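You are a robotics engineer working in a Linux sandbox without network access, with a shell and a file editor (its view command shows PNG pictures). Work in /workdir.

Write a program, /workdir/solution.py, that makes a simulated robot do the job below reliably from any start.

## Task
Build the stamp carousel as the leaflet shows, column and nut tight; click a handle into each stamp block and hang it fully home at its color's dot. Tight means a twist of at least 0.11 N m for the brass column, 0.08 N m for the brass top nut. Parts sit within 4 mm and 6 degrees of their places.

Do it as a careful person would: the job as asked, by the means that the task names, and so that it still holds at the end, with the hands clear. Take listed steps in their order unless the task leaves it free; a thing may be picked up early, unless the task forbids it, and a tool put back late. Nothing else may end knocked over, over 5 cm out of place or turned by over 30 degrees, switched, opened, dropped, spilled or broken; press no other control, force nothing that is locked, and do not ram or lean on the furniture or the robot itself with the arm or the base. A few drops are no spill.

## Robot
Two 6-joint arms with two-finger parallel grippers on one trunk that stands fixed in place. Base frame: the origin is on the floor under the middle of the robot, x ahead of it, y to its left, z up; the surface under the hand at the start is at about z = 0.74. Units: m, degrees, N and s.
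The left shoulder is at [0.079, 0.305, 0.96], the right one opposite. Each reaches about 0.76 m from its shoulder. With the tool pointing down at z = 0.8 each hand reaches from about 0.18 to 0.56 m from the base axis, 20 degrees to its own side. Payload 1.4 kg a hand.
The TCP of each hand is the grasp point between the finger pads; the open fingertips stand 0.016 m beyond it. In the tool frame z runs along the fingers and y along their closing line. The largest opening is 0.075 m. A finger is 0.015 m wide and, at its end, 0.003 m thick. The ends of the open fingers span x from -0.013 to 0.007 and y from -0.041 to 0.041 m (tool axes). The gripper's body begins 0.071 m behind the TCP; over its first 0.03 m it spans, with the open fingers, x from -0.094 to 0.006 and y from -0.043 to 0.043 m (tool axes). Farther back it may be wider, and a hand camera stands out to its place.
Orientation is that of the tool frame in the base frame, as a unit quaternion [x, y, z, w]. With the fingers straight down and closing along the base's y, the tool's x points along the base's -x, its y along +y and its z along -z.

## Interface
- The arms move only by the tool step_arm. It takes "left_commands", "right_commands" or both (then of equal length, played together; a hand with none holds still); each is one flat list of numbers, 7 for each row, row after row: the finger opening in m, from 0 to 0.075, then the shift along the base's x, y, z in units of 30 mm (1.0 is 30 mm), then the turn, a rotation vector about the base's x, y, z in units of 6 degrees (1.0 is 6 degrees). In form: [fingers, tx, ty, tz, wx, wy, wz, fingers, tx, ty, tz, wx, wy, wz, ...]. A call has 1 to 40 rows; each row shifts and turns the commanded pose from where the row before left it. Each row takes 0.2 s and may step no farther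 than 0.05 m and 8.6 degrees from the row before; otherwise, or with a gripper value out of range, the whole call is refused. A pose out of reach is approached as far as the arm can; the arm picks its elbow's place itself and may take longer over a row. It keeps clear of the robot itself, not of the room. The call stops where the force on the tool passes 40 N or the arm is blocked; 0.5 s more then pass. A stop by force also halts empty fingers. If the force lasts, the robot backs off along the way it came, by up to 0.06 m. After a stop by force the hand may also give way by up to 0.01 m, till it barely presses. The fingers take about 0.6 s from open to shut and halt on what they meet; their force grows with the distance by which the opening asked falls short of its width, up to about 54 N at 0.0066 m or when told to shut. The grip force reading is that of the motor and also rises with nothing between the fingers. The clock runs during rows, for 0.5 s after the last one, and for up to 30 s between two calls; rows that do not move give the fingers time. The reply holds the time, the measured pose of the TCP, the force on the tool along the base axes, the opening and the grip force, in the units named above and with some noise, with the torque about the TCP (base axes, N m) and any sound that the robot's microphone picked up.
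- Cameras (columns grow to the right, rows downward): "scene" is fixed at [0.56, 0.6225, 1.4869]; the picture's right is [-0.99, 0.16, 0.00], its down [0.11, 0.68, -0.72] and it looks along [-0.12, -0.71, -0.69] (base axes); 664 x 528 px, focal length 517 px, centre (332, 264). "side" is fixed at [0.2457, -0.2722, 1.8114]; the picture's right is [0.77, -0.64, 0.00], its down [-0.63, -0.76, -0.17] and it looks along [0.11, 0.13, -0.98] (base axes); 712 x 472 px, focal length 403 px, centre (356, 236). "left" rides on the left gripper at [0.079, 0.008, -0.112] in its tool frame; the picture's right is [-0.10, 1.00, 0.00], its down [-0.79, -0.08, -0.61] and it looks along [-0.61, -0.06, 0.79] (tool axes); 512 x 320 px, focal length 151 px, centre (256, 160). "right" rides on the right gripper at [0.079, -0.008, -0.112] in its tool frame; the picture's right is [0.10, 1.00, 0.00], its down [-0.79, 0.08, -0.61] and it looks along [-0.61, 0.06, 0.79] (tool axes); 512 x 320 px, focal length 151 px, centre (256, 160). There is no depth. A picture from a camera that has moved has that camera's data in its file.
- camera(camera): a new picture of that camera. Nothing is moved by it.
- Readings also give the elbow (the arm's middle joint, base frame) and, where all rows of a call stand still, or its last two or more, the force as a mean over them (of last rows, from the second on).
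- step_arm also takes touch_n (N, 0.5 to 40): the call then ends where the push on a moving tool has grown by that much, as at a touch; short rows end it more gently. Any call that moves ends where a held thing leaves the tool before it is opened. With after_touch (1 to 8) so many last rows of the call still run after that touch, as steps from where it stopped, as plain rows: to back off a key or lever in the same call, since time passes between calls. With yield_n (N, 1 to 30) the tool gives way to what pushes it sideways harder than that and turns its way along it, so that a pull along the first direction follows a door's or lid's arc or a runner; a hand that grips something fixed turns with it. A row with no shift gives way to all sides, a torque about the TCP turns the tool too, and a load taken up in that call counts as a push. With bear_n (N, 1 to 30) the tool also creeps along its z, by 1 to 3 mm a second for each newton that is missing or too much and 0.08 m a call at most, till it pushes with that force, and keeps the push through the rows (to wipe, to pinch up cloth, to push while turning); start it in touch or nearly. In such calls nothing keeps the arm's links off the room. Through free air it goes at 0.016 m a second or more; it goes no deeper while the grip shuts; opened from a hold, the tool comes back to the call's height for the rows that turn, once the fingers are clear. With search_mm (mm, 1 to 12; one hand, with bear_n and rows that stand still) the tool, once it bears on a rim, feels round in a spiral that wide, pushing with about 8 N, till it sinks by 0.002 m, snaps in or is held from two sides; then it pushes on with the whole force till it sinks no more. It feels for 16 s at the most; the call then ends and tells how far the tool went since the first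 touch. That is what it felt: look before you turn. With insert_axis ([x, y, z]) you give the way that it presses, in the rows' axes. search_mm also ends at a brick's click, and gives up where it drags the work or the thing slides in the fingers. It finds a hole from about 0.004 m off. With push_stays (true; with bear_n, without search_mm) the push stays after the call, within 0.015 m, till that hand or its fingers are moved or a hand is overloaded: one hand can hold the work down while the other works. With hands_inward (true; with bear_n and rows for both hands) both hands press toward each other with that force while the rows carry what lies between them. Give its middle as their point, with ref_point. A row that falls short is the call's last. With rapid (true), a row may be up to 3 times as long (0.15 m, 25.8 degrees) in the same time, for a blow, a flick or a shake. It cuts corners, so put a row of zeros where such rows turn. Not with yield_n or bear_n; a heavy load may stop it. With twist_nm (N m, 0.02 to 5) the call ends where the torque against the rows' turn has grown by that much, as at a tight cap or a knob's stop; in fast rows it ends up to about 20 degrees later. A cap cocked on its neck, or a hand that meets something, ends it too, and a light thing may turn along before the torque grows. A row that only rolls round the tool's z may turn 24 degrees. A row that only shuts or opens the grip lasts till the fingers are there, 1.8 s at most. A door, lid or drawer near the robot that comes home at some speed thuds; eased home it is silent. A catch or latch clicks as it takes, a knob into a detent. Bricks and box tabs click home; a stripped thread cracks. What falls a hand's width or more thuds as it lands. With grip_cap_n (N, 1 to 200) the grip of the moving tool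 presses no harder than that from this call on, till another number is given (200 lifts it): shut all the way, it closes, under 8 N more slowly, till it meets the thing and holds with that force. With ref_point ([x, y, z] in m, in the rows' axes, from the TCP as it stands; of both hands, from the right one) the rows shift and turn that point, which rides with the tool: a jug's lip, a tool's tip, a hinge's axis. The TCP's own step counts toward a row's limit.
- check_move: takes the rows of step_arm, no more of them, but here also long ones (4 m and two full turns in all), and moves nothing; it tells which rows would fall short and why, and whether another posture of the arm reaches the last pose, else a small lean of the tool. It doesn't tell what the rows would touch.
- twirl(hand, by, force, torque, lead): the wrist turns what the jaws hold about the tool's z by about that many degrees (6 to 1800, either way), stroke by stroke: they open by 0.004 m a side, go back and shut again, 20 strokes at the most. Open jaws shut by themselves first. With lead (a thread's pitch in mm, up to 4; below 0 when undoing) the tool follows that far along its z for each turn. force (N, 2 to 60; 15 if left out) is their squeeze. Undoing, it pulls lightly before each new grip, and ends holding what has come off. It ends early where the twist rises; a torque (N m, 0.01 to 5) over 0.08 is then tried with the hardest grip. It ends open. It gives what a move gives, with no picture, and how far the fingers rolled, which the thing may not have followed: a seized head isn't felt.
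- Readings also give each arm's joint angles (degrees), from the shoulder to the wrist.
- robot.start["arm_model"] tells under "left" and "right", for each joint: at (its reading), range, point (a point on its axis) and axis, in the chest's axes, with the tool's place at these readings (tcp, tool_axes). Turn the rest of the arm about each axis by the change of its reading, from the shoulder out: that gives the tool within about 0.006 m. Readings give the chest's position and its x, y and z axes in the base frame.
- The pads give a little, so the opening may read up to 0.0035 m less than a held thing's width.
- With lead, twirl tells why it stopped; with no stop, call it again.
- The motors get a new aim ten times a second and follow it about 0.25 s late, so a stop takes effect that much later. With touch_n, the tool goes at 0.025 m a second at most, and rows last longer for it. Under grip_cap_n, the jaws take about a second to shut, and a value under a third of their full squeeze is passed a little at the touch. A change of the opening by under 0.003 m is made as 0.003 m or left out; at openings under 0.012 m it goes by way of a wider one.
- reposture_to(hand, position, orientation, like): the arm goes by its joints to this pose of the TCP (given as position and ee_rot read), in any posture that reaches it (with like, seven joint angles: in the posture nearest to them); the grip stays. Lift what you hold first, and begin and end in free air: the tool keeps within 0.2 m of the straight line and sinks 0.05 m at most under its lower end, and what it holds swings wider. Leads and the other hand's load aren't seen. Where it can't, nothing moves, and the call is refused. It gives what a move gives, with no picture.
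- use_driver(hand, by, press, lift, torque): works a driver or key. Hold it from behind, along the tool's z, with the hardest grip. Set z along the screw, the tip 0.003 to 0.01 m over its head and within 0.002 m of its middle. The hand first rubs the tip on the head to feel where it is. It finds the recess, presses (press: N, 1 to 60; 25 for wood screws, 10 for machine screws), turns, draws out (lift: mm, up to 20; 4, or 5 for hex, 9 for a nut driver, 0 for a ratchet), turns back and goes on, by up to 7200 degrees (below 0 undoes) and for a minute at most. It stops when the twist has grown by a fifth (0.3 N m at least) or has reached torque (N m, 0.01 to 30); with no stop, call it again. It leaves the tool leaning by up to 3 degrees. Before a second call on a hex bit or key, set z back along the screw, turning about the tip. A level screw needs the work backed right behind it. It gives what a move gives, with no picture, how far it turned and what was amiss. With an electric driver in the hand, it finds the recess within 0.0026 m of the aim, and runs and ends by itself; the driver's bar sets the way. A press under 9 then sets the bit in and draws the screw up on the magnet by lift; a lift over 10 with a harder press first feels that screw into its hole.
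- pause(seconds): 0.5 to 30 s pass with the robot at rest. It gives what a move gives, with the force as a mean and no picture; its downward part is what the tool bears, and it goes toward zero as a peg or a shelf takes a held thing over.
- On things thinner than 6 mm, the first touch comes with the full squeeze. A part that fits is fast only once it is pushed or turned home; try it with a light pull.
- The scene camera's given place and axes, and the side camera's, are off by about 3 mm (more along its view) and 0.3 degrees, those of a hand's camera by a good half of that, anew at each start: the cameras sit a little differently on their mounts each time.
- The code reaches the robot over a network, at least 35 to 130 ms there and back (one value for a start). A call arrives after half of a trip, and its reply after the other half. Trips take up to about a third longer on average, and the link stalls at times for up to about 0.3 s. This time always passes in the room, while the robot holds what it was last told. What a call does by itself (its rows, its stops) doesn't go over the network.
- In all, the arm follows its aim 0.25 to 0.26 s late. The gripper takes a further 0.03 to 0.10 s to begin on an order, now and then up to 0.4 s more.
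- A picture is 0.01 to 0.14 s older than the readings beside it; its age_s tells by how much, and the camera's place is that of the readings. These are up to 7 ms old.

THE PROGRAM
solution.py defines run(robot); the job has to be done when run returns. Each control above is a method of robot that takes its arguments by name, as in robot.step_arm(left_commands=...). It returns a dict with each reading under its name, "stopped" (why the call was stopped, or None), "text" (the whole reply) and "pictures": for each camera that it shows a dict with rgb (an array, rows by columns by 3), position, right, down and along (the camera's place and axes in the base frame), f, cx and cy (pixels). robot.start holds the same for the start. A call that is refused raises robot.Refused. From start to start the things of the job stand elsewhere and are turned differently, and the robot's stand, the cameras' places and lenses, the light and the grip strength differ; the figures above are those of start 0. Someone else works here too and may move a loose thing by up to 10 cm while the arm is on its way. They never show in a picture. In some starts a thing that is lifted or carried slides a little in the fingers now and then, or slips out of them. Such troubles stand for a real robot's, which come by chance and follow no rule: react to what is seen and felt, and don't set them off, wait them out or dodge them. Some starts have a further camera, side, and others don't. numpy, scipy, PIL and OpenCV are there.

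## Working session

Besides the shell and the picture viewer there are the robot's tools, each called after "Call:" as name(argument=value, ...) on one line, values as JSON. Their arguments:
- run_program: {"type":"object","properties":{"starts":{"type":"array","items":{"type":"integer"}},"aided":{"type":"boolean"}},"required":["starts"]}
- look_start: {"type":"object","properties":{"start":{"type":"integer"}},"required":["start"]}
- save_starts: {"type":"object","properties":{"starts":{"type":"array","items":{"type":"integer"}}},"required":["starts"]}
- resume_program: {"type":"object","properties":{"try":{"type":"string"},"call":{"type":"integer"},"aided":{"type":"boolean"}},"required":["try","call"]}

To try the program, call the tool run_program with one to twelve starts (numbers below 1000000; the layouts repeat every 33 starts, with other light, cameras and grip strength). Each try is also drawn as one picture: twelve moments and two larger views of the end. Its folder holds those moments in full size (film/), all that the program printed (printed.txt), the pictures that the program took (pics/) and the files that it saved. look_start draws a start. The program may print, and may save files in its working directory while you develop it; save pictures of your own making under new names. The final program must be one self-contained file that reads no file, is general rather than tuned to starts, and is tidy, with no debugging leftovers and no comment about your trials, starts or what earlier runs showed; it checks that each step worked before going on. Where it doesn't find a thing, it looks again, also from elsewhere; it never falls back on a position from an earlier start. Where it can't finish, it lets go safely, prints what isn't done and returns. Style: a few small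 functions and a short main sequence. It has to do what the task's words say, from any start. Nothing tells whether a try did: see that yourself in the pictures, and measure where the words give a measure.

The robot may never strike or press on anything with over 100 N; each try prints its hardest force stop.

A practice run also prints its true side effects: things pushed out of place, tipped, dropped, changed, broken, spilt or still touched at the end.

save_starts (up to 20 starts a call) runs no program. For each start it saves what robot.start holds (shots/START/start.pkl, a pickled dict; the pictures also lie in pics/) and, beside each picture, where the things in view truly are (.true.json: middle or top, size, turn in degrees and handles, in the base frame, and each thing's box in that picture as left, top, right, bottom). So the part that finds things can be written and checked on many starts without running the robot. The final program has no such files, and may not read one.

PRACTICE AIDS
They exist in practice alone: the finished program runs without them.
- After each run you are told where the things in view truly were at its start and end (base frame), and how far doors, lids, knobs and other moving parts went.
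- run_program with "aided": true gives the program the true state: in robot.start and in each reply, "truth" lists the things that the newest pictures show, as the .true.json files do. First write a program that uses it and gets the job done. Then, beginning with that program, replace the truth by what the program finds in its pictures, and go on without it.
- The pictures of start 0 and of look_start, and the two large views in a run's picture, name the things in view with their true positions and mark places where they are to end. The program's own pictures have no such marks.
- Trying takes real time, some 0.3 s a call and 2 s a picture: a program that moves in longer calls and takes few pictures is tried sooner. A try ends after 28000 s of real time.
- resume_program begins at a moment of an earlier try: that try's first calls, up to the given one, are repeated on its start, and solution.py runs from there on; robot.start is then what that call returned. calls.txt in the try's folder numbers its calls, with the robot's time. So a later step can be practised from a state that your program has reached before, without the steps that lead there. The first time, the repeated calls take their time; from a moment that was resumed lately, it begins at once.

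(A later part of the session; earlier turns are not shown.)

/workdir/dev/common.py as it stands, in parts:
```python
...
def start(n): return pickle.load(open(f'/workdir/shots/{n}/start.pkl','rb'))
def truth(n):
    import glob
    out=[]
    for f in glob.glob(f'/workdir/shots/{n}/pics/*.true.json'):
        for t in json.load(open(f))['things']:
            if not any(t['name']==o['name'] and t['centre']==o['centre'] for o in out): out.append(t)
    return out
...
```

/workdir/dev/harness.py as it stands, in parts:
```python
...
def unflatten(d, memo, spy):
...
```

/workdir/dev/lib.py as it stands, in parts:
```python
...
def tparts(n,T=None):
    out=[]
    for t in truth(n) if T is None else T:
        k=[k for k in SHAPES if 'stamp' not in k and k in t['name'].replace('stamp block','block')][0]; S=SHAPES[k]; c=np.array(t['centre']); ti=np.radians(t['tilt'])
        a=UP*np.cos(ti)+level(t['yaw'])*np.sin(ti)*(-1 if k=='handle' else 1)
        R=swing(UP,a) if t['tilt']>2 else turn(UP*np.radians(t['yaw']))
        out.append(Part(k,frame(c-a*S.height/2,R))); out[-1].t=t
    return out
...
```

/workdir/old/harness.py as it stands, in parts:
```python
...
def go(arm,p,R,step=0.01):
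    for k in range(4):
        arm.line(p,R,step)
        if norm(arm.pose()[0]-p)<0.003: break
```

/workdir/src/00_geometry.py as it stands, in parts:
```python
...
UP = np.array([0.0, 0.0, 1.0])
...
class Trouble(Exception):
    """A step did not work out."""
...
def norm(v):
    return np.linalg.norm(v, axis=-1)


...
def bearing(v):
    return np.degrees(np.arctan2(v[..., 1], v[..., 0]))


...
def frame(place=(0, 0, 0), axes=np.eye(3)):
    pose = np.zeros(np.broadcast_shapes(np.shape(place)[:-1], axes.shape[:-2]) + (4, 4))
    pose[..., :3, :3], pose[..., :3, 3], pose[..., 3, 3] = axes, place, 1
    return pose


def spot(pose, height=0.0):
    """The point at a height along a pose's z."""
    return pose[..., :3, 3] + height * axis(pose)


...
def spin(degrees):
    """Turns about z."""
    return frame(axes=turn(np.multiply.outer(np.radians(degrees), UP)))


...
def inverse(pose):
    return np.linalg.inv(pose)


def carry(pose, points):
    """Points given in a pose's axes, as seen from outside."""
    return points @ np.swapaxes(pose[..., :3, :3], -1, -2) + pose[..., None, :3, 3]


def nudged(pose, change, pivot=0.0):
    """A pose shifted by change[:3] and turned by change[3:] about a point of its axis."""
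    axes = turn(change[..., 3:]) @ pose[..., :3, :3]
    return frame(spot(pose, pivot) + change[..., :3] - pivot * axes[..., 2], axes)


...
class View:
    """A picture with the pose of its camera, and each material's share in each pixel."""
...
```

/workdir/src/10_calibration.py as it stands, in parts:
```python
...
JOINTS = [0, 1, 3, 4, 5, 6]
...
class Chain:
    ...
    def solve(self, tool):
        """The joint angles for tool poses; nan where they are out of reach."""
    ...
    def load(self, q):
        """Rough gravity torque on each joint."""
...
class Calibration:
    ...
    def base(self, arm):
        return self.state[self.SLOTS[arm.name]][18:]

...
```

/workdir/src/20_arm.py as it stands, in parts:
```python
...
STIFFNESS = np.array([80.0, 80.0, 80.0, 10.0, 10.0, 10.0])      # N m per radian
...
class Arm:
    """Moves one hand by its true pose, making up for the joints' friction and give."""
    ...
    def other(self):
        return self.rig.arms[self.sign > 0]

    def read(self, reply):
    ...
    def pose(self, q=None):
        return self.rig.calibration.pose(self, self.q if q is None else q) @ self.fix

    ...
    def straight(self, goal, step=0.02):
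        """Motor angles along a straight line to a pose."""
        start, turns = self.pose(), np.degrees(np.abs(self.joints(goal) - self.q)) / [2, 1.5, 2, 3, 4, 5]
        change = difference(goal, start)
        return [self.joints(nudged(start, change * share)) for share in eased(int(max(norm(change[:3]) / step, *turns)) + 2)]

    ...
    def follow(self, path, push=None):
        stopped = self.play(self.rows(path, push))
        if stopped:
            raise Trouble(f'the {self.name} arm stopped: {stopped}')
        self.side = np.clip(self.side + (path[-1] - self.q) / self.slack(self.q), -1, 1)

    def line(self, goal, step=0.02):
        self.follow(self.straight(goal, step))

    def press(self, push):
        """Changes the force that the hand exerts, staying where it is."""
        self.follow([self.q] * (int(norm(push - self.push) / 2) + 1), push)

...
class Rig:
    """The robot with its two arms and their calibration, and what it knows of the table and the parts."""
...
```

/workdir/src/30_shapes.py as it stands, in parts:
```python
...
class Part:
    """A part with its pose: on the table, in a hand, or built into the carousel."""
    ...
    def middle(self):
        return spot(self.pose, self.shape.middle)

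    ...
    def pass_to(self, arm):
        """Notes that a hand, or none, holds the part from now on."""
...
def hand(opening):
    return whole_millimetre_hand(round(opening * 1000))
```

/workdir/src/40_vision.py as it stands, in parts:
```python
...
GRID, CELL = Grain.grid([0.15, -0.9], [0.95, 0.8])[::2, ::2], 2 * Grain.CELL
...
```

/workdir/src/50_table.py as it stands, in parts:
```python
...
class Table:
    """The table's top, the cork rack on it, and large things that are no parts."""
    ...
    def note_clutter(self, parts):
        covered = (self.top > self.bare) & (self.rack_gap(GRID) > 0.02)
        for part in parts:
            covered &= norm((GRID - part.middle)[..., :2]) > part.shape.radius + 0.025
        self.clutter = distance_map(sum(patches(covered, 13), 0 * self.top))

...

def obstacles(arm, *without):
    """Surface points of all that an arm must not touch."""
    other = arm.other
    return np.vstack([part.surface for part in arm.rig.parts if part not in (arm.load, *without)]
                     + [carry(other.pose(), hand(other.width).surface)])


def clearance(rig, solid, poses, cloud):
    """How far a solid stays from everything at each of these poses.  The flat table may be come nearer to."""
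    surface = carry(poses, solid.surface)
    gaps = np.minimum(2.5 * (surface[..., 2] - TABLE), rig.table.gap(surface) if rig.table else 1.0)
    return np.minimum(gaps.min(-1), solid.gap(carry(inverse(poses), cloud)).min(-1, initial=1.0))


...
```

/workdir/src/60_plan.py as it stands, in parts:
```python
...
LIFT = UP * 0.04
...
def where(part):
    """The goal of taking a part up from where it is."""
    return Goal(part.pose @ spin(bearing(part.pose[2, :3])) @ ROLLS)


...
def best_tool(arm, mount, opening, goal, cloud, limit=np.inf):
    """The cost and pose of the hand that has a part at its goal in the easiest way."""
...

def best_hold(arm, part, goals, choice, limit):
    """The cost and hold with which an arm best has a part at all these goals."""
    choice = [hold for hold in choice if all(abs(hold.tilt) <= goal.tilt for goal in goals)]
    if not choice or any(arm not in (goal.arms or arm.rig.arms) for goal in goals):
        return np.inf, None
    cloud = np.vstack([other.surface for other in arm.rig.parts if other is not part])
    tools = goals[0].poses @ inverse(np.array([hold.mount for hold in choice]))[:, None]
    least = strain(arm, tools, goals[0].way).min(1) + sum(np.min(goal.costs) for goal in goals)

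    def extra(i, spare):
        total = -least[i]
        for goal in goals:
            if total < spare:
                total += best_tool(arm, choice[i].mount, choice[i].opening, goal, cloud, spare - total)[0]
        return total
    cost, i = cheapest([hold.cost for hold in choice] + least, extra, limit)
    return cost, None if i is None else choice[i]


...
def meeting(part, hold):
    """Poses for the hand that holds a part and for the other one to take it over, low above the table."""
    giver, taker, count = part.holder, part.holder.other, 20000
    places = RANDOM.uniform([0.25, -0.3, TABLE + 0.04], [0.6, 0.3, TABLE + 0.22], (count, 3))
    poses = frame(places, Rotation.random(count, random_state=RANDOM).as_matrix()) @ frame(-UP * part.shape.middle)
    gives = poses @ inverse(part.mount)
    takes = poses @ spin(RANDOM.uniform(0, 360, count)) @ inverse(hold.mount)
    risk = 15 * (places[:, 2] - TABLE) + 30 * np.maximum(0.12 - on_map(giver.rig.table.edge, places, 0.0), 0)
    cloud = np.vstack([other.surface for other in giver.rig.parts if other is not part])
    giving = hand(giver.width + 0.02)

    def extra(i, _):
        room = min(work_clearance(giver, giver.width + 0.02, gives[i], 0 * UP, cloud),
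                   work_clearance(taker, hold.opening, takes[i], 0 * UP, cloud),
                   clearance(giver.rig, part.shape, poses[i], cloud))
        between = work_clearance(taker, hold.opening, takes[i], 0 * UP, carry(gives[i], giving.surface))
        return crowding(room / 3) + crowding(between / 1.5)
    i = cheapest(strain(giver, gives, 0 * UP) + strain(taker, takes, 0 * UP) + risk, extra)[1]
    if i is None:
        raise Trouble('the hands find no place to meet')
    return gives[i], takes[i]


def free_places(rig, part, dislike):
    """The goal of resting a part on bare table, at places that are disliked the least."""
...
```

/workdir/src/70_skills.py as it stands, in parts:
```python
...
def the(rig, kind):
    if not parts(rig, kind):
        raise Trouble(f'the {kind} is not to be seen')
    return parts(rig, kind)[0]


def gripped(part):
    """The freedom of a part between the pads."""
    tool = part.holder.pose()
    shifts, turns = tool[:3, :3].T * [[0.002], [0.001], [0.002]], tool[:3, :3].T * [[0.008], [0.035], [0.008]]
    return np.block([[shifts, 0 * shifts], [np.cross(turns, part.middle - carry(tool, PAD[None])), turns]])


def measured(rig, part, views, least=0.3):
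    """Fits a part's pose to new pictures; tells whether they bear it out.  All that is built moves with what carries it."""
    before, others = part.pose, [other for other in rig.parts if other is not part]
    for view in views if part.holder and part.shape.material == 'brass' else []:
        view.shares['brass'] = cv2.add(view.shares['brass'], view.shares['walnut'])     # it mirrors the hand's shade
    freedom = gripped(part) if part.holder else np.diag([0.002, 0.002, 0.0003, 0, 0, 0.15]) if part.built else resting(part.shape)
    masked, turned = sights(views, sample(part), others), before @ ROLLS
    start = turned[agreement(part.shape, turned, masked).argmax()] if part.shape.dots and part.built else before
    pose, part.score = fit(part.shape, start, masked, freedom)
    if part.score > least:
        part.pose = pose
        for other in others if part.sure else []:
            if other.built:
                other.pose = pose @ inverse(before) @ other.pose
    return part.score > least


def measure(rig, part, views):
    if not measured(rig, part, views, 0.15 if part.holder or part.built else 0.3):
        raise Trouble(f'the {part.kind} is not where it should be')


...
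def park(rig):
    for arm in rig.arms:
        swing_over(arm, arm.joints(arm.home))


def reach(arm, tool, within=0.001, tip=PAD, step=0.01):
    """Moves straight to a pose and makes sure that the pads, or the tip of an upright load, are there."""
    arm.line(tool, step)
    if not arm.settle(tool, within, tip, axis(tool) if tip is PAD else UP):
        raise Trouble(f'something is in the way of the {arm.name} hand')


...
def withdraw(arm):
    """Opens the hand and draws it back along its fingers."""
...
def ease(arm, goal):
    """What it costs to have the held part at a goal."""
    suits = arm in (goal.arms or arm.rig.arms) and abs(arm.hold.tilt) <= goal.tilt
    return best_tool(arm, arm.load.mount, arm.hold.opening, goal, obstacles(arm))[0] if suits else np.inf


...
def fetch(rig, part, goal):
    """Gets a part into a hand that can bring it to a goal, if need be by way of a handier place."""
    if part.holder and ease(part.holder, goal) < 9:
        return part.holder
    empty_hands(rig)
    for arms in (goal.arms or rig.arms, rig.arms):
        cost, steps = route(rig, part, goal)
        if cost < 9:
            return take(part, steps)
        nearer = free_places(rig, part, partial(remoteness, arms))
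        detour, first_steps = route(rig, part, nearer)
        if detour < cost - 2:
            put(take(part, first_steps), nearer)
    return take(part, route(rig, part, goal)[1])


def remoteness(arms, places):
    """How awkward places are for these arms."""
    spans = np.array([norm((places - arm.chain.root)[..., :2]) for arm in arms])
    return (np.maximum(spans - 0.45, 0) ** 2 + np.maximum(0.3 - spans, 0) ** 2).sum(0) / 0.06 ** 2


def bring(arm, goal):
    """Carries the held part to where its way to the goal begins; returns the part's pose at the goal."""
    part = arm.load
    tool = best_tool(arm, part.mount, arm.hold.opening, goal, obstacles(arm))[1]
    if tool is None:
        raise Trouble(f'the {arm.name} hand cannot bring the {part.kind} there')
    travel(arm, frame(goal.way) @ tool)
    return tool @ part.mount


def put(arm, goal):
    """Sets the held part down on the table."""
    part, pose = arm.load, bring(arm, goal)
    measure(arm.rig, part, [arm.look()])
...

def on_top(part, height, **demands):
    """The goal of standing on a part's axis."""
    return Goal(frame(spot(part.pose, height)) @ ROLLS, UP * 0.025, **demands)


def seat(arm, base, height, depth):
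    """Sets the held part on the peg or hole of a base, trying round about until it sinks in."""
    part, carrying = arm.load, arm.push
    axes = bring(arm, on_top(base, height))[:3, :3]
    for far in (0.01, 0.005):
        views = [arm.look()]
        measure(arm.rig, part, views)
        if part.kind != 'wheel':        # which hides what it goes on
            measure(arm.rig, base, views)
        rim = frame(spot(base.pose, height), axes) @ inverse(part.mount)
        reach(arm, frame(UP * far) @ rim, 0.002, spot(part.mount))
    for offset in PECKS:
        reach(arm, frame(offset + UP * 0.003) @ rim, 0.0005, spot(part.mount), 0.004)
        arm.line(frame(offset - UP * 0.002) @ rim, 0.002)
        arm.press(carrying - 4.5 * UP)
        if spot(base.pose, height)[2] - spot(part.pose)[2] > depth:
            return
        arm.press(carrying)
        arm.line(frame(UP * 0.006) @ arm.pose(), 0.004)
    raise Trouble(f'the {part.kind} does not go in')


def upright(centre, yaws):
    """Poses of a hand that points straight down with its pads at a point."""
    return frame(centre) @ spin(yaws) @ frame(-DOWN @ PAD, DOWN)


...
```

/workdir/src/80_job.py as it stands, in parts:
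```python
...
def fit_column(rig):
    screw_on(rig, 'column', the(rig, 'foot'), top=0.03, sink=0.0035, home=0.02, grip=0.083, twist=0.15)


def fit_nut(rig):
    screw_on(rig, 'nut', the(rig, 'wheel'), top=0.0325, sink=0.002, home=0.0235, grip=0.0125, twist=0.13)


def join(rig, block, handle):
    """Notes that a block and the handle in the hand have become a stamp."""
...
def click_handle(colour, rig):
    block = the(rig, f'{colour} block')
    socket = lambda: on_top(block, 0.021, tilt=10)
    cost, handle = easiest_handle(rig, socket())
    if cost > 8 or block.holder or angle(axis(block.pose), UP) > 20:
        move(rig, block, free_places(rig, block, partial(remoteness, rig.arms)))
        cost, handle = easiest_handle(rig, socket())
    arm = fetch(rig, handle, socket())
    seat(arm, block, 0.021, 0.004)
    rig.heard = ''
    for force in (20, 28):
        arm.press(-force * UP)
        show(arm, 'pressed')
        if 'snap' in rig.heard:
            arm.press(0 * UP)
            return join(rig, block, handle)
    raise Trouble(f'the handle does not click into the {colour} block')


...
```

View /workdir/tmp/calls.png

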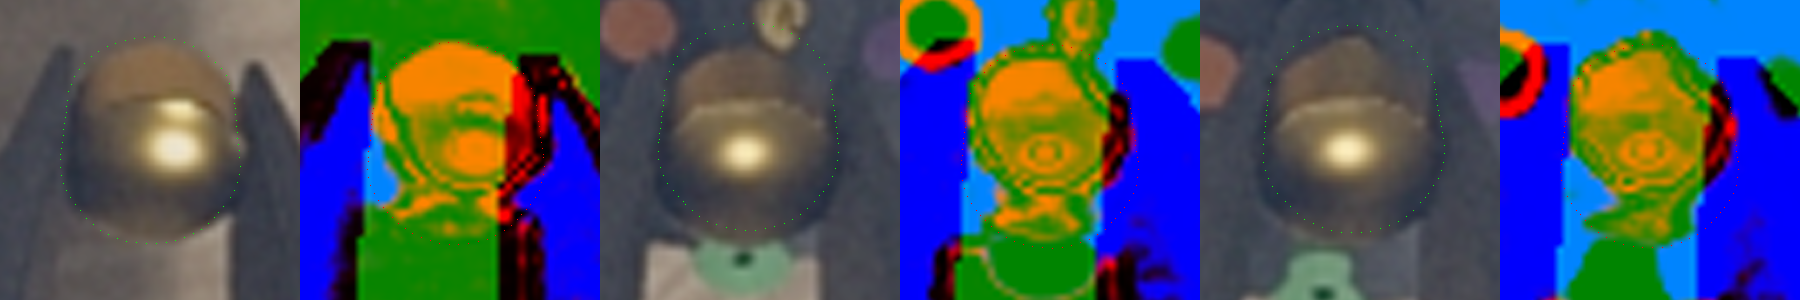

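```bash
cd /workdir; python - <<'E'
p='src/70_skills.py'; s=open(p).read()
a=s.index('PECKS ='); b=s.index('def on_top')
s=s[:a]+'''OFFSETS = np.array([[x, y, 0] for x, y in product(np.linspace(-0.006, 0.006, 31), repeat=2)])


'''+s[b:]
a=s.index('def seat('); b=s.index('def upright')
s=s[:a]+'''def peck(arm, tool, carrying):
    """Sets the held part down from just above a pose of the hand, and presses lightly."""
    if norm(arm.push - carrying):
        arm.follow(arm.straight(frame(UP * 0.002) @ arm.pose()), carrying)
        arm.line(at_level(arm.pose(), spot(tool)[2] + 0.004), 0.004)
    reach(arm, frame(UP * 0.0035) @ tool, 0.0007, spot(arm.load.mount), 0.004)
    arm.line(frame(-UP * 0.002) @ tool, 0.002)
    arm.press(carrying - 4.5 * UP)


def likeliest(landings, sunk, expected):
    """The offset at which a part most likely goes in, after it did or did not at others."""
    near = lambda points: np.exp(-(norm((OFFSETS[:, None] - points)[..., :2]) / 0.0012) ** 4)
    prior = (1 + (norm(OFFSETS - expected) / 0.003) ** 2) ** -3
    return OFFSETS[(near(OFFSETS) @ (prior * np.where(sunk, near(landings) + 0.003, 1 - 0.9 * near(landings)).prod(1))).argmax()]


def seat(arm, base, height, depth):
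    """Sets the held part on the peg or hole of a base, trying round about until it sinks in by so much."""
    part, carrying = arm.load, arm.push
    axes = bring(arm, on_top(base, height))[:3, :3]
    for far in (0.011, 0.006):
        view = arm.look()
        if part.kind != 'nut':      # the dark wheel is mirrored in its rim
            measure(arm.rig, part, [view])
        if part.kind != 'wheel':        # it hides what it goes on
            measure(arm.rig, base, [view])
        hole = spot(base.pose, height)
        tool = frame(hole, axes) @ inverse(part.mount)
        reach(arm, frame(UP * far) @ tool, 0.002, spot(part.mount))
    landings, offset, sight = np.zeros((0, 3)), 0 * UP, (hole - view.eye) / (hole - view.eye)[2] - UP
    for _ in range(24):
        peck(arm, frame(offset) @ tool, carrying)
        landings = np.vstack([landings, spot(part.pose) - hole])
        note('   peck', mm(offset), mm(landings[-1]), arm.force)
        rim = max(landings[:, 2].max(), -0.0025)
        sunk = landings[:, 2] < rim - 0.55 * depth
        if sunk[-1]:
            return
        offset = likeliest(landings, sunk, 0.7 * rim * sight) + UP * rim
    raise Trouble(f'the {part.kind} does not go in')


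'''+s[b:]
s=s.replace("arm.line(at_level(arm.pose(), spot(tool)[2] + 0.004), 0.004)","arm.line(frame(UP * (spot(tool) - spot(arm.pose()) + 0.004)) @ arm.pose(), 0.004)")
s=s.replace("np.diag([0.002, 0.002, 0.0003, 0, 0, 0.15])","np.diag([0.002, 0.002, 0.001, 0, 0, 0.15])")
s=s.replace("[[0.002], [0.001], [0.002]]","[[0.002], [0.001], [0.0012]]")
open(p,'w').write(s)

p='src/80_job.py'; s=open(p).read()
s=s.replace("sink=0.0035","sink=0.005").replace("sink=0.002,","sink=0.003,").replace("seat(arm, block, 0.021, 0.004)","seat(arm, block, 0.021, 0.0075)")
s=s.replace('''def fit_nut(rig):''','''def fit_wheel(rig):
    """Threads the wheel on the spindle's tip, from where it slides down once it is let go."""
    wheel, column = the(rig, 'wheel'), the(rig, 'column')
    seat(fetch(rig, wheel, on_top(column, 0.117, tilt=35)), column, 0.117, 0.008)
    arm, yaw = wheel.holder, spin(bearing(wheel.pose[:3, 0]))
    withdraw(arm)
    wheel.pose, wheel.built = frame(spot(column.pose, 0.0845)) @ yaw, True
    wheel.sure = measured(rig, wheel, [arm.look()], 0.5)
    if not wheel.sure:
        wheel.pose, wheel.built = frame(spot(column.pose, 0.108)) @ yaw, False
        raise Trouble('the wheel does not slide down')


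def fit_nut(rig):''')
open(p,'w').write(s)
E
cat > src/85_main.py <<'E'


# ---------------------------------------------------------------- the main sequence

def free_hands(rig):
    """After a mishap: eases off, lifts what is still held, and draws empty hands back."""
    for arm in rig.arms:
        arm.press(0 * UP)
        if arm.load and abs(arm.width - arm.hold.width + 0.001) > 0.006:
            arm.load.pass_to(None)
        if arm.load:
            arm.line(frame(LIFT) @ arm.pose(), 0.008)
        elif arm.hold:
            withdraw(arm)


def attempt(rig, step):
    """Carries out a step; after a mishap it looks over the table and tries again."""
    for tries_left in range(3, -1, -1):
        try:
            if tries_left < 3:
                free_hands(rig)
                survey(rig)
            return step(rig)
        except Trouble as trouble:
            print('trouble:', trouble)
    raise Trouble('it did not work in four tries')


def steps():
    yield 'look over the table', survey
    yield 'stand the foot in a free place', stand_foot
    yield 'screw the column on', fit_column
    yield 'put the wheel on', fit_wheel
    yield 'screw the nut on', fit_nut
    for colour in ('orange', 'red', 'purple', 'blue', 'green', 'yellow'):
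        yield f'click a handle into the {colour} block', partial(click_handle, colour)
        yield f'hang the {colour} stamp', partial(hang_stamp, colour)
E
cat > dev/fake.py <<'E'
"""kinematic stand-in: python dev/fake.py N...  (planner + control flow only)"""
from lib import *
import builtins
VERB=os.environ.get('V')
def note(*a):
    if VERB: print(*a)
def show(*a): pass
def mm(v): return str(np.round(np.array(v)*1000,1))
def holdstr(h): return 's%.0f t%d o%.0f c%.1f' % (h.height * 1000, h.tilt, h.opening * 1000, h.cost)
SLACK=SLACK*1e-3; STIFFNESS=STIFFNESS*1e3
class Kin:
    Refused=KeyError
    def __init__(s,start): s.start=start; s.state={k:v for k,v in start.items() if k!='pictures'}; s.t=0; s.n=0; s.strokes=0; s.worst=(1,'')
    def step_arm(s,**k):
        s.n+=1; stopped=None
        for arm in s.rig.arms:
            if arm.name+'_commands' not in k: continue
            rows=np.reshape(k[arm.name+'_commands'],(-1,7)); T=arm.chain.pose(arm.q); s.t+=0.2*len(rows)+0.6
            for r in rows:
                T=nudged(T,np.r_[r[1:4]*.03,np.radians(r[4:]*6)]); q=arm.chain.solve(T)
                if np.isnan(q).any() or (q<arm.chain.limits[0]).any() or (q>arm.chain.limits[1]).any(): print('   OUT OF RANGE',arm.name,s.step,np.degrees(q).round(0)); break
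            if 'twist_nm' in k:
                s.strokes+=1
                if s.strokes>=4: stopped='the torque grew'
            j=np.zeros(7); j[JOINTS]=np.degrees(q); n=arm.name
            s.state.update({n+'_joint angles':j,n+'_position':spot(T),n+'_ee_rot':Rotation.from_matrix(T[:3,:3]).as_quat(),n+'_grip_width':rows[-1,0] if rows[-1,0]>0 else s.w})
        return dict(s.state,stopped=stopped,text='heard: snap')
def look(arm):
    class V: eye=carry(arm.pose(),np.array([[.079,0,-.112]]))[0]
    return V
Arm.look=look; Rig.scene=lambda s:None
def measured(rig,part,views,least=0): return True
def survey(rig): park(rig)
_close=close
def close(arm,w): arm.rig.robot.w=w; _close(arm,w)
def peck(arm,tool,carrying): arm.line(frame(-UP*0.008)@tool); arm.rig.robot.strokes=0; arm.rig.robot.t+=12
_route=route
def route(rig,part,goal):
    t=time.process_time(); r=_route(rig,part,goal); note('    route',part.kind,part.middle.round(2),'%.1f'%r[0],' | '.join(a.name[0].upper()+' '+holdstr(h) for a,h in r[1]),'%.1fs'%(time.process_time()-t)); COST[id(r[1])]=r[0]; return r
COST={}; _take=take
def take(part,steps):
    OUT.append(part.kind.split()[0][:3]+('S' if 'stamp' in part.kind else '')+':'+''.join(a.name[0].upper() for a,h in steps)+'%.0f'%COST[id(steps)]); return _take(part,steps)
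def world(n):
    st=pickle.load(open(f'/workdir/shots/{n}/start.pkl','rb')); k=Kin(st); rig=k.rig=Rig(k); rig.calibration.state[:]=0
    rig.parts=[Part(p.kind,p.pose) for p in tparts(n)]
    if os.path.exists(f'/workdir/tmp/w{n}.pkl'):
        rig.table,rig.parts=unflatten(pickle.load(open(f'/workdir/tmp/w{n}.pkl','rb')),{},None)[:2]
    return rig
for n in map(int,sys.argv[1:]):
    rig=world(n); OUT=[]; t=time.process_time()
    for name,step in steps():
        rig.robot.step=name; note(name)
        try: step(rig)
        except Trouble as e:
            OUT.append(f'**{name}: {e}**')
            if 'stamp' not in name and 'handle' not in name: break
            for a in rig.arms:
                if a.load: a.load.pass_to(None)
    print(n,rig.builder and rig.builder.name[0],np.round(rig.site,2)[:2],'t%.0f'%rig.robot.t,'cpu%.0f'%(time.process_time()-t),*OUT,flush=True)
E
cat dev/p1.py | head -12; grep -n "pkl" dev/d1.py; ls shots | wc -l; ls tmp/w*.pkl
```

```text
from lib import *
exec(open('/workdir/dev/trace.py').read().split("traced('measure'")[0])
def world(n):
    rig=Rig(Spy(Fake(start(n)))); d,P=pickle.load(open(f'/workdir/tmp/w{n}.pkl','rb')); rig.table=object.__new__(Table); rig.table.__dict__=d
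    rig.parts=[Part(k,p) for k,p,s in P]
    for a in rig.arms: a.q=a.joints(a.home)
    return rig
if __name__=='__main__':
    t=time.time(); print({k:len(holds(k)) for k in SHAPES if k.split()[0] not in COLOURS[1:]},time.time()-t)
    for n in [int(a) for a in sys.argv[1:]] or SURVEYED:
        rig=world(n); print('start',n)
        for p in rig.parts:
9:    pickle.dump((tb.__dict__,[(p.kind,p.pose,p.score) for p in known]),open(f'/workdir/tmp/w{n}.pkl','wb'))
40
tmp/w10.pkl
tmp/w12.pkl
tmp/w15.pkl
tmp/w19.pkl
tmp/w2.pkl
tmp/w21.pkl
tmp/w23.pkl
tmp/w27.pkl
tmp/w29.pkl
tmp/w31.pkl
tmp/w4.pkl
tmp/w7.pkl
```

```bash
cd /workdir; python - <<'E'
p='dev/fake.py'; s=open(p).read()
s=s.replace("st=pickle.load(open(f'/workdir/shots/{n}/start.pkl','rb')); k=Kin(st)","st=start(n); k=Kin(st)")
s=s.replace('''    rig.parts=[Part(p.kind,p.pose) for p in tparts(n)]
    if os.path.exists(f'/workdir/tmp/w{n}.pkl'):
        rig.table,rig.parts=unflatten(pickle.load(open(f'/workdir/tmp/w{n}.pkl','rb')),{},None)[:2]
''','''    if os.path.exists(f'/workdir/tmp/w{n}.pkl') and n!=7:
        d,P=pickle.load(open(f'/workdir/tmp/w{n}.pkl','rb')); rig.table=object.__new__(Table); rig.table.__dict__=d; rig.parts=[Part(k,p) for k,p,s in P]
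    else:
        rig.parts=[Part(p.kind,p.pose) for p in tparts(n,[t for t in truth(n) if 'rack' not in t['name']])]
        V=[View(st['pictures'][c]) for c in ('scene','side') if c in st['pictures']]; rig.table=tb=Table(V); tb.bare|=GRID[...,0]<0.6; tb.note_clutter(rig.parts)
''')
open(p,'w').write(s)
E
grep -n "def truth" -A12 dev/common.py | head -30; time V=1 python dev/fake.py 2 2>&1 | tail -70 | cut -c1-150
```

```text
4:def truth(n):
5-    import glob
6-    out=[]
7-    for f in glob.glob(f'/workdir/shots/{n}/pics/*.true.json'):
8-        for t in json.load(open(f))['things']:
9-            if not any(t['name']==o['name'] and t['centre']==o['centre'] for o in out): out.append(t)
10-    return out
11-def save(a,name,scale=1):
12-    a=np.asarray(a)
13-    if scale!=1: a=cv2.resize(a,None,fx=scale,fy=scale,interpolation=cv2.INTER_CUBIC)
14-    Image.fromarray(a.astype(np.uint8)).save('/workdir/tmp/'+name)
15-def tile(ims,cols):
16-    h=max(i.shape[0] for i in ims); w=max(i.shape[1] for i in ims)
look over the table
Traceback (most recent call last):
  File "/workdir/dev/fake.py", line 55, in <module>
    try: step(rig)
         ~~~~^^^^^
  File "/workdir/src/70_skills.py", line 35, in survey
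    if not measured(rig, part, views, 0.3 if part.built else 0.6):
           ~~~~~~~~^^^^^^^^^^^^^^^^^^^^^^^^^^^^^^^^^^^^^^^^^^^^^^
  File "/workdir/src/70_skills.py", line 67, in measured
    masked, turned = sights(views, sample(part), others), before @ ROLLS
                     ~~~~~~^^^^^^^^^^^^^^^^^^^^^^^^^^^^^
  File "/workdir/src/40_vision.py", line 22, in sights
    depth = (centre - view.eye) @ view.axes[:, 2]
                                  ^^^^^^^^^
AttributeError: type object 'V' has no attribute 'axes'
real	0m1.828s
user	0m1.582s
sys	0m0.227s
```

```bash
cd /workdir; sed -i 's/^from lib import \*/exec(open("\/workdir\/dev\/lib.py").read())/' dev/fake.py; time V=1 python dev/fake.py 2 2>&1 | tail -70 | cut -c1-150
```

```text
look over the table
stand the foot in a free place
    route blue block [0.48 0.19 0.75] 1.6 L s13 t0 o58 c1.4 0.2s
    route foot [0.36 0.06 0.75] 3.7 L s26 t0 o27 c3.7 0.1s
screw the column on
    route column [0.61 0.07 0.75] 30.0  0.2s
    route column [0.61 0.07 0.75] 5.4 L s37 t-90 o38 c2.0 0.3s
    route column [0.53 0.46 0.75] 30.0  0.0s
    route column [0.53 0.46 0.75] 4.1 L s37 t-90 o38 c2.0 0.3s
    route column [ 0.41 -0.03  0.75] 2.4 R s37 t-90 o38 c1.4 | L s99 t0 o28 c1.0 0.1s
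Traceback (most recent call last):
ValueError: not enough values to unpack (expected 2, got 0)

During handling of the above exception, another exception occurred:

Traceback (most recent call last):
  File "/workdir/dev/fake.py", line 55, in <module>
    try: step(rig)
         ~~~~^^^^^
  File "/workdir/src/80_job.py", line 45, in fit_column
    screw_on(rig, 'column', the(rig, 'foot'), top=0.03, sink=0.005, home=0.02, grip=0.083, twist=0.15)
    ~~~~~~~~^^^^^^^^^^^^^^^^^^^^^^^^^^^^^^^^^^^^^^^^^^^^^^^^^^^^^^^^^^^^^^^^^^^^^^^^^^^^^^^^^^^^^^^^^^
  File "/workdir/src/80_job.py", line 40, in screw_on
    seat(fetch(rig, part, on_top(base, top, arms=[rig.builder], tilt=0)), base, top, sink)
         ~~~~~^^^^^^^^^^^^^^^^^^^^^^^^^^^^^^^^^^^^^^^^^^^^^^^^^^^^^^^^^^
  File "/workdir/src/70_skills.py", line 186, in fetch
    return take(part, route(rig, part, goal)[1])
  File "/workdir/dev/fake.py", line 42, in take
    OUT.append(part.kind.split()[0][:3]+('S' if 'stamp' in part.kind else '')+':'+''.join(a.name[0].upper() for a,h in steps)+'%.0f'%COST[id(steps)]);
                                                                                                                                                      
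  File "/workdir/src/70_skills.py", line 155, in take
    pick(steps[0][0], part, steps[0][1])
    ~~~~^^^^^^^^^^^^^^^^^^^^^^^^^^^^^^^^
  File "/workdir/src/70_skills.py", line 138, in pick
    grasp(arm, part, hold, best_tool(arm, hold.mount, hold.opening, where(part), obstacles(arm, part))[1])
    ~~~~~^^^^^^^^^^^^^^^^^^^^^^^^^^^^^^^^^^^^^^^^^^^^^^^^^^^^^^^^^^^^^^^^^^^^^^^^^^^^^^^^^^^^^^^^^^^^^^^^^
  File "/workdir/src/70_skills.py", line 108, in grasp
    mount, arm.hold, arm.opening = inverse(tool) @ part.pose, hold, hold.opening
                                   ~~~~~~~^^^^^^
  File "/workdir/src/00_geometry.py", line 98, in inverse
    return np.linalg.inv(pose)
           ~~~~~~~~~~~~~^^^^^^
numpy.linalg.LinAlgError: 0-dimensional array given. Array must be at least two-dimensional
real	0m3.358s
user	0m3.208s
sys	0m0.156s
```

```bash
cd /workdir; python - <<'E'
p='src/50_table.py'; s=open(p).read()
a=s.index('def obstacles('); b=s.index('def clearance(')
s=s[:a]+'''def others_than(rig, part):
    """Surface points of all parts but one."""
    return np.vstack([np.zeros((0, 3))] + [other.surface for other in rig.parts if other is not part])


def obstacles(arm):
    """Surface points of all that an arm must not touch on its way."""
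    return np.vstack([others_than(arm.rig, arm.load), carry(arm.other.pose(), hand(arm.other.width).surface)])


'''+s[b:]
open(p,'w').write(s)
p='src/60_plan.py'; s=open(p).read()
s=s.replace("cloud = np.vstack([other.surface for other in arm.rig.parts if other is not part])","cloud = others_than(arm.rig, part)")
s=s.replace("cloud = np.vstack([other.surface for other in giver.rig.parts if other is not part])","cloud = others_than(giver.rig, part)")
s=s.replace('''def best_hold(''','''def tool_for(arm, part, mount, opening, goal):
    tool = best_tool(arm, mount, opening, goal, others_than(arm.rig, part))[1]
    if tool is None:
        raise Trouble(f'the {arm.name} hand has no room to work with the {part.kind}')
    return tool


def best_hold(''')
s+='''

def remoteness(arms, places):
    """How awkward places are for these arms."""
    spans = np.array([norm((places - arm.chain.root)[..., :2]) for arm in arms])
    return (np.maximum(spans - 0.43, 0) ** 2 + np.maximum(0.3 - spans, 0) ** 2).sum(0) / 0.06 ** 2


def detour(rig, part, goal, arms):
    """The cost of getting a part to its goal by way of a place handy for these arms, the route there, and that place."""
    nearer = free_places(rig, part, partial(remoteness, arms))
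    (cost, steps), before = route(rig, part, nearer), part.pose
    if not steps:
        return np.inf, [], None
    arm, hold = steps[-1]
    part.pose = tool_for(arm, part, hold.mount, hold.opening, nearer) @ hold.mount
    onward, nearer, part.pose = route(rig, part, goal)[0], where(part), before
    return cost + onward, steps, nearer
'''
open(p,'w').write(s)
p='src/70_skills.py'; s=open(p).read()
s=s.replace("best_tool(arm, hold.mount, hold.opening, where(part), obstacles(arm, part))[1]","tool_for(arm, part, hold.mount, hold.opening, where(part))")
s=s.replace("arm.hold.opening, goal, obstacles(arm))[0] if suits","arm.hold.opening, goal, others_than(arm.rig, arm.load))[0] if suits")
s=s.replace('''    tool = best_tool(arm, part.mount, arm.hold.opening, goal, obstacles(arm))[1]
    if tool is None:
        raise Trouble(f'the {arm.name} hand cannot bring the {part.kind} there')
''','''    tool = tool_for(arm, part, part.mount, arm.hold.opening, goal)
''')
a=s.index("    for arms in (goal.arms or rig.arms, rig.arms):"); b=s.index("def bring(")
s=s[:a]+'''    cost, steps = route(rig, part, goal)
    if cost > 9:
        detours = [detour(rig, part, goal, arms) for arms in (rig.arms, [rig.left], [rig.right])]
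        total, first_steps, nearer = min(detours, key=lambda entry: entry[0])
        if total < cost or first_steps and not steps:
            put(take(part, first_steps), nearer)
            steps = route(rig, part, goal)[1]
    return take(part, steps)


'''+s[b:]
open(p,'w').write(s)
E
(python dev/fake.py $(seq 0 2 32) > tmp/f0.txt 2>&1 &  python dev/fake.py $(seq 1 2 32) > tmp/f1.txt 2>&1; wait); cat tmp/f0.txt tmp/f1.txt | cut -c1-420
```

```text
Still running in the background as job /tmp/bash_jobs.1000/287aae840cb3 (pid 5234).
```

```bash
cd /workdir; ls /tmp/bash_jobs.1000/287aae840cb3; cat /tmp/bash_jobs.1000/287aae840cb3/rc 2>/dev/null; cat tmp/f0.txt tmp/f1.txt; ps aux | grep fake | head; wc -l src/*.py dev/*.py
```

```text
pid
stderr
stdout
waiter
0 r [ 0.41 -0.11] t870 cpu59 foo:R4 col:R6 col:LR3 whe:R2 nut:R4 han:RL2 oraS:L3 red:L3 han:R1 redS:R3 han:RL3 purS:L6 han:RL5 bluS:R5 han:R1 greS:R4 yel:L2 han:R1 yelS:R3
2 l [0.41 0.14] t985 cpu61 blu:L2 foo:L4 col:L6 col:RL2 whe:R3 nut:R4 nut:L3 han:RL3 oraS:L3 red:L5 han:R1 redS:L3 han:RL3 purS:L3 han:RL4 bluS:L3 gre:L3 han:R1 greS:L3 yel:R6 han:RL5 yelS:L3
4 l [0.4  0.15] t893 cpu65 gre:L2 blu:L2 foo:L4 col:RL4 whe:R3 nut:R3 nut:L3 han:RL2 oraS:L3 han:RL2 redS:L3 han:RL3 purS:L3 han:RL6 bluS:L3 gre:L2 han:R1 greS:L3 yel:L3 han:30 **click a handle into the yellow block: no hand can take the handle where it belongs** **hang the yellow stamp: the yellow stamp is not to be seen**
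6 l [0.43 0.15] t1020 cpu84 ora:L2 foo:R5 col:RL3 whe:R8 whe:L3 nut:R5 nut:L4 han:RL2 oraS:L4 red:L8 han:R1 redS:L3 pur:L4 han:R1 purS:L3 blu:L5 han:LR3 bluS:L3 han:RL3 greS:L3 yel:R2 han:RL5 yelS:L3
8 l [0.41 0.17] t957 cpu77 foo:R5 col:RL2 whe:R2 whe:L2 nut:R3 nut:L3 han:RL3 oraS:L3 red:L5 han:R1 redS:L3 pur:L4 han:R1 purS:L3 han:RL3 bluS:L3 han:RL3 greS:L3 yel:L3 han:RL4 yelS:L3
10 l [0.45 0.15] t872 cpu76 foo:L4 col:RL3 whe:R2 whe:L2 nut:R3 nut:L4 han:L1 oraS:L3 han:L1 redS:L3 han:L1 purS:L3 han:RL2 bluS:L3 han:RL3 greS:L3 yel:L3 han:LR4 yelS:L4
12 l [0.41 0.14] t975 cpu72 blu:L1 foo:R6 col:RL2 whe:R3 nut:R5 nut:L3 han:RL2 oraS:L3 red:L8 han:R1 redS:L3 pur:L7 han:RL2 purS:L3 han:RL2 bluS:L3 gre:R3 han:RL3 greS:L3 han:RL5 yelS:L4
14 r [ 0.41 -0.13] t933 cpu90 foo:R4 col:R19 col:LR8 whe:R6 whe:R2 nut:R4 han:RL3 oraS:L5 red:L4 han:R1 redS:R3 han:RL3 purS:L7 han:R1 bluS:R3 han:RL4 greS:R3 yel:R2 han:R3 han:RL2 yelS:R3
16 l [0.41 0.16] t29 cpu4 foo:L4 col:30 **screw the column on: no hand can take the column where it belongs**
1 r [ 0.32 -0.52] t16 cpu2 han:R4 **stand the foot in a free place: the right hand has no room to work with the handle**
3 r [ 0.41 -0.12] t25 cpu2 foo:R4 col:30 **screw the column on: no hand can take the column where it belongs**
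5 l [0.4  0.16] t917 cpu48 gre:L2 foo:R5 col:RL4 whe:R3 nut:R4 nut:L3 han:RL2 oraS:L3 red:L5 han:R1 redS:L3 han:RL2 purS:L3 han:RL2 bluS:L3 han:RL3 greS:L3 yel:L4 han:R1 yelS:L3
7 l [0.41 0.14] t976 cpu57 red:L2 ora:L2 blu:L2 foo:R4 col:RL2 whe:R3 nut:R4 nut:L3 han:RL2 oraS:L3 han:RL2 redS:L3 pur:L3 han:R1 purS:L3 han:RL3 bluS:L3 han:RL3 greS:L3 yel:R3 han:RL7 yelS:L3
9 l [0.38 0.18] t924 cpu52 ora:L2 foo:R5 col:RL3 whe:R4 nut:R3 nut:L3 han:RL2 oraS:L3 han:RL3 redS:L3 han:RL2 purS:L3 han:RL2 bluS:L3 han:RL3 greS:L3 yel:L4 han:RL3 yelS:L3
11 l [0.43 0.11] t972 cpu60 yel:L2 gre:L2 foo:L4 col:RL4 whe:R3 nut:R3 nut:L4 han:RL2 oraS:L3 red:L6 han:R1 redS:L3 pur:L5 han:RL2 purS:L4 han:RL3 bluS:L4 han:RL3 greS:L3 han:RL3 yelS:L3
13 l [0.41 0.14] t921 cpu58 yel:L2 gre:L2 foo:R4 col:RL2 whe:R5 whe:L2 nut:R4 nut:L3 han:RL2 oraS:L3 han:RL4 **click a handle into the red block: the left hand has no room to work with the handle** **hang the red stamp: the red stamp is not to be seen** han:RL2 purS:L3 han:RL2 bluS:L3 han:RL2 greS:L3 han:RL3 yelS:L3
15 l [0.42 0.12] t5 cpu2 yel:L1 **stand the foot in a free place: the left hand finds no free way**
17 l [0.39 0.14] t972 cpu67 blu:L2 foo:L4 col:RL7 whe:R3 nut:R4 nut:L3 han:RL2 oraS:L3 han:RL2 redS:L3 pur:L4 han:LR2 purS:L3 han:RL2 bluS:L3 han:RL3 greS:L3 yel:L4 han:RL4 yelS:L3
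19 l [0.37 0.19] t952 cpu84 foo:R5 col:RL3 whe:R4 nut:R3 nut:L3 han:RL2 oraS:L3 red:L3 han:RL2 redS:L3 pur:L5 han:RL3 purS:L3 han:RL3 bluS:L3 han:RL4 greS:L3 yel:R4 han:RL7 yelS:L3
21 r [ 0.41 -0.12] t28 cpu3 foo:R4 col:30 **screw the column on: no hand can take the column where it belongs**
23 l [0.41 0.14] t967 cpu63 gre:L1 foo:R4 col:RL5 whe:R3 nut:R3 nut:L3 han:RL3 oraS:L3 red:L5 han:R1 redS:L3 pur:L8 han:LR2 purS:L3 han:RL3 bluS:L4 han:RL3 greS:L3 han:RL4 yelS:L4
25 l [0.43 0.13] t926 cpu63 yel:L2 gre:L2 foo:L5 col:RL3 whe:R3 nut:L4 han:RL2 oraS:L3 han:RL4 redS:L4 han:RL3 purS:L4 han:RL3 bluS:L3 gre:L1 han:R1 greS:L3 yel:L2 han:R1 yelS:L3
agent     5369  0.0  0.0   4320  2672 ?        S    13:13   0:00 grep fake
   205 src/00_geometry.py
   236 src/10_calibration.py
   191 src/20_arm.py
   194 src/30_shapes.py
   160 src/40_vision.py
   119 src/50_table.py
   190 src/60_plan.py
   317 src/70_skills.py
   131 src/80_job.py
    38 src/85_main.py
    23 dev/cal1.py
    23 dev/cal2.py
    14 dev/cal3.py
    25 dev/cal4.py
    12 dev/calls.py
    36 dev/col1.py
     6 dev/col2.py
    41 dev/col3.py
    53 dev/common.py
    24 dev/d1.py
    28 dev/e1.py
    12 dev/e10.py
    17 dev/e11.py
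    32 dev/e12.py
    20 dev/e13.py
    31 dev/e2.py
    20 dev/e3.py
    10 dev/e4.py
    34 dev/e5.py
    15 dev/e6.py
     9 dev/e7.py
     7 dev/e8.py
    28 dev/e9.py
    61 dev/fake.py
    30 dev/fit1.py
    12 dev/fr.py
    20 dev/fr2.py
    10 dev/fr3.py
     9 dev/fr4.py
    19 dev/fr5.py
    19 dev/fr6.py
     6 dev/fr7.py
    11 dev/fz1.py
    19 dev/fz2.py
    22 dev/fz3.py
     6 dev/fz4.py
    21 dev/fz5.py
    64 dev/harness.py
    28 dev/kin.py
    64 dev/lib.py
    11 dev/m1.py
    26 dev/mkviews.py
    17 dev/p1.py
    49 dev/reg.py
    54 dev/reg2.py
    21 dev/stiff.py
    13 dev/stiff2.py
     5 dev/t1.py
    35 dev/trace.py
     3 dev/v1.py
    10 dev/v10.py
     6 dev/v11.py
    11 dev/v12.py
     6 dev/v13.py
    12 dev/v14.py
    13 dev/v15.py
    18 dev/v16.py
     4 dev/v2.py
    12 dev/v3.py
    15 dev/v4.py
    14 dev/v5.py
     8 dev/v6.py
    14 dev/v7.py
     9 dev/v8.py
    12 dev/v9.py
    19 dev/x1.py
    30 dev/x2.py
    18 dev/x3.py
    11 dev/x4.py
    25 dev/x5.py
     6 dev/x6.py
     9 dev/x7.py
    17 dev/x8.py
    43 dev/xbase.py
  3298 total
```

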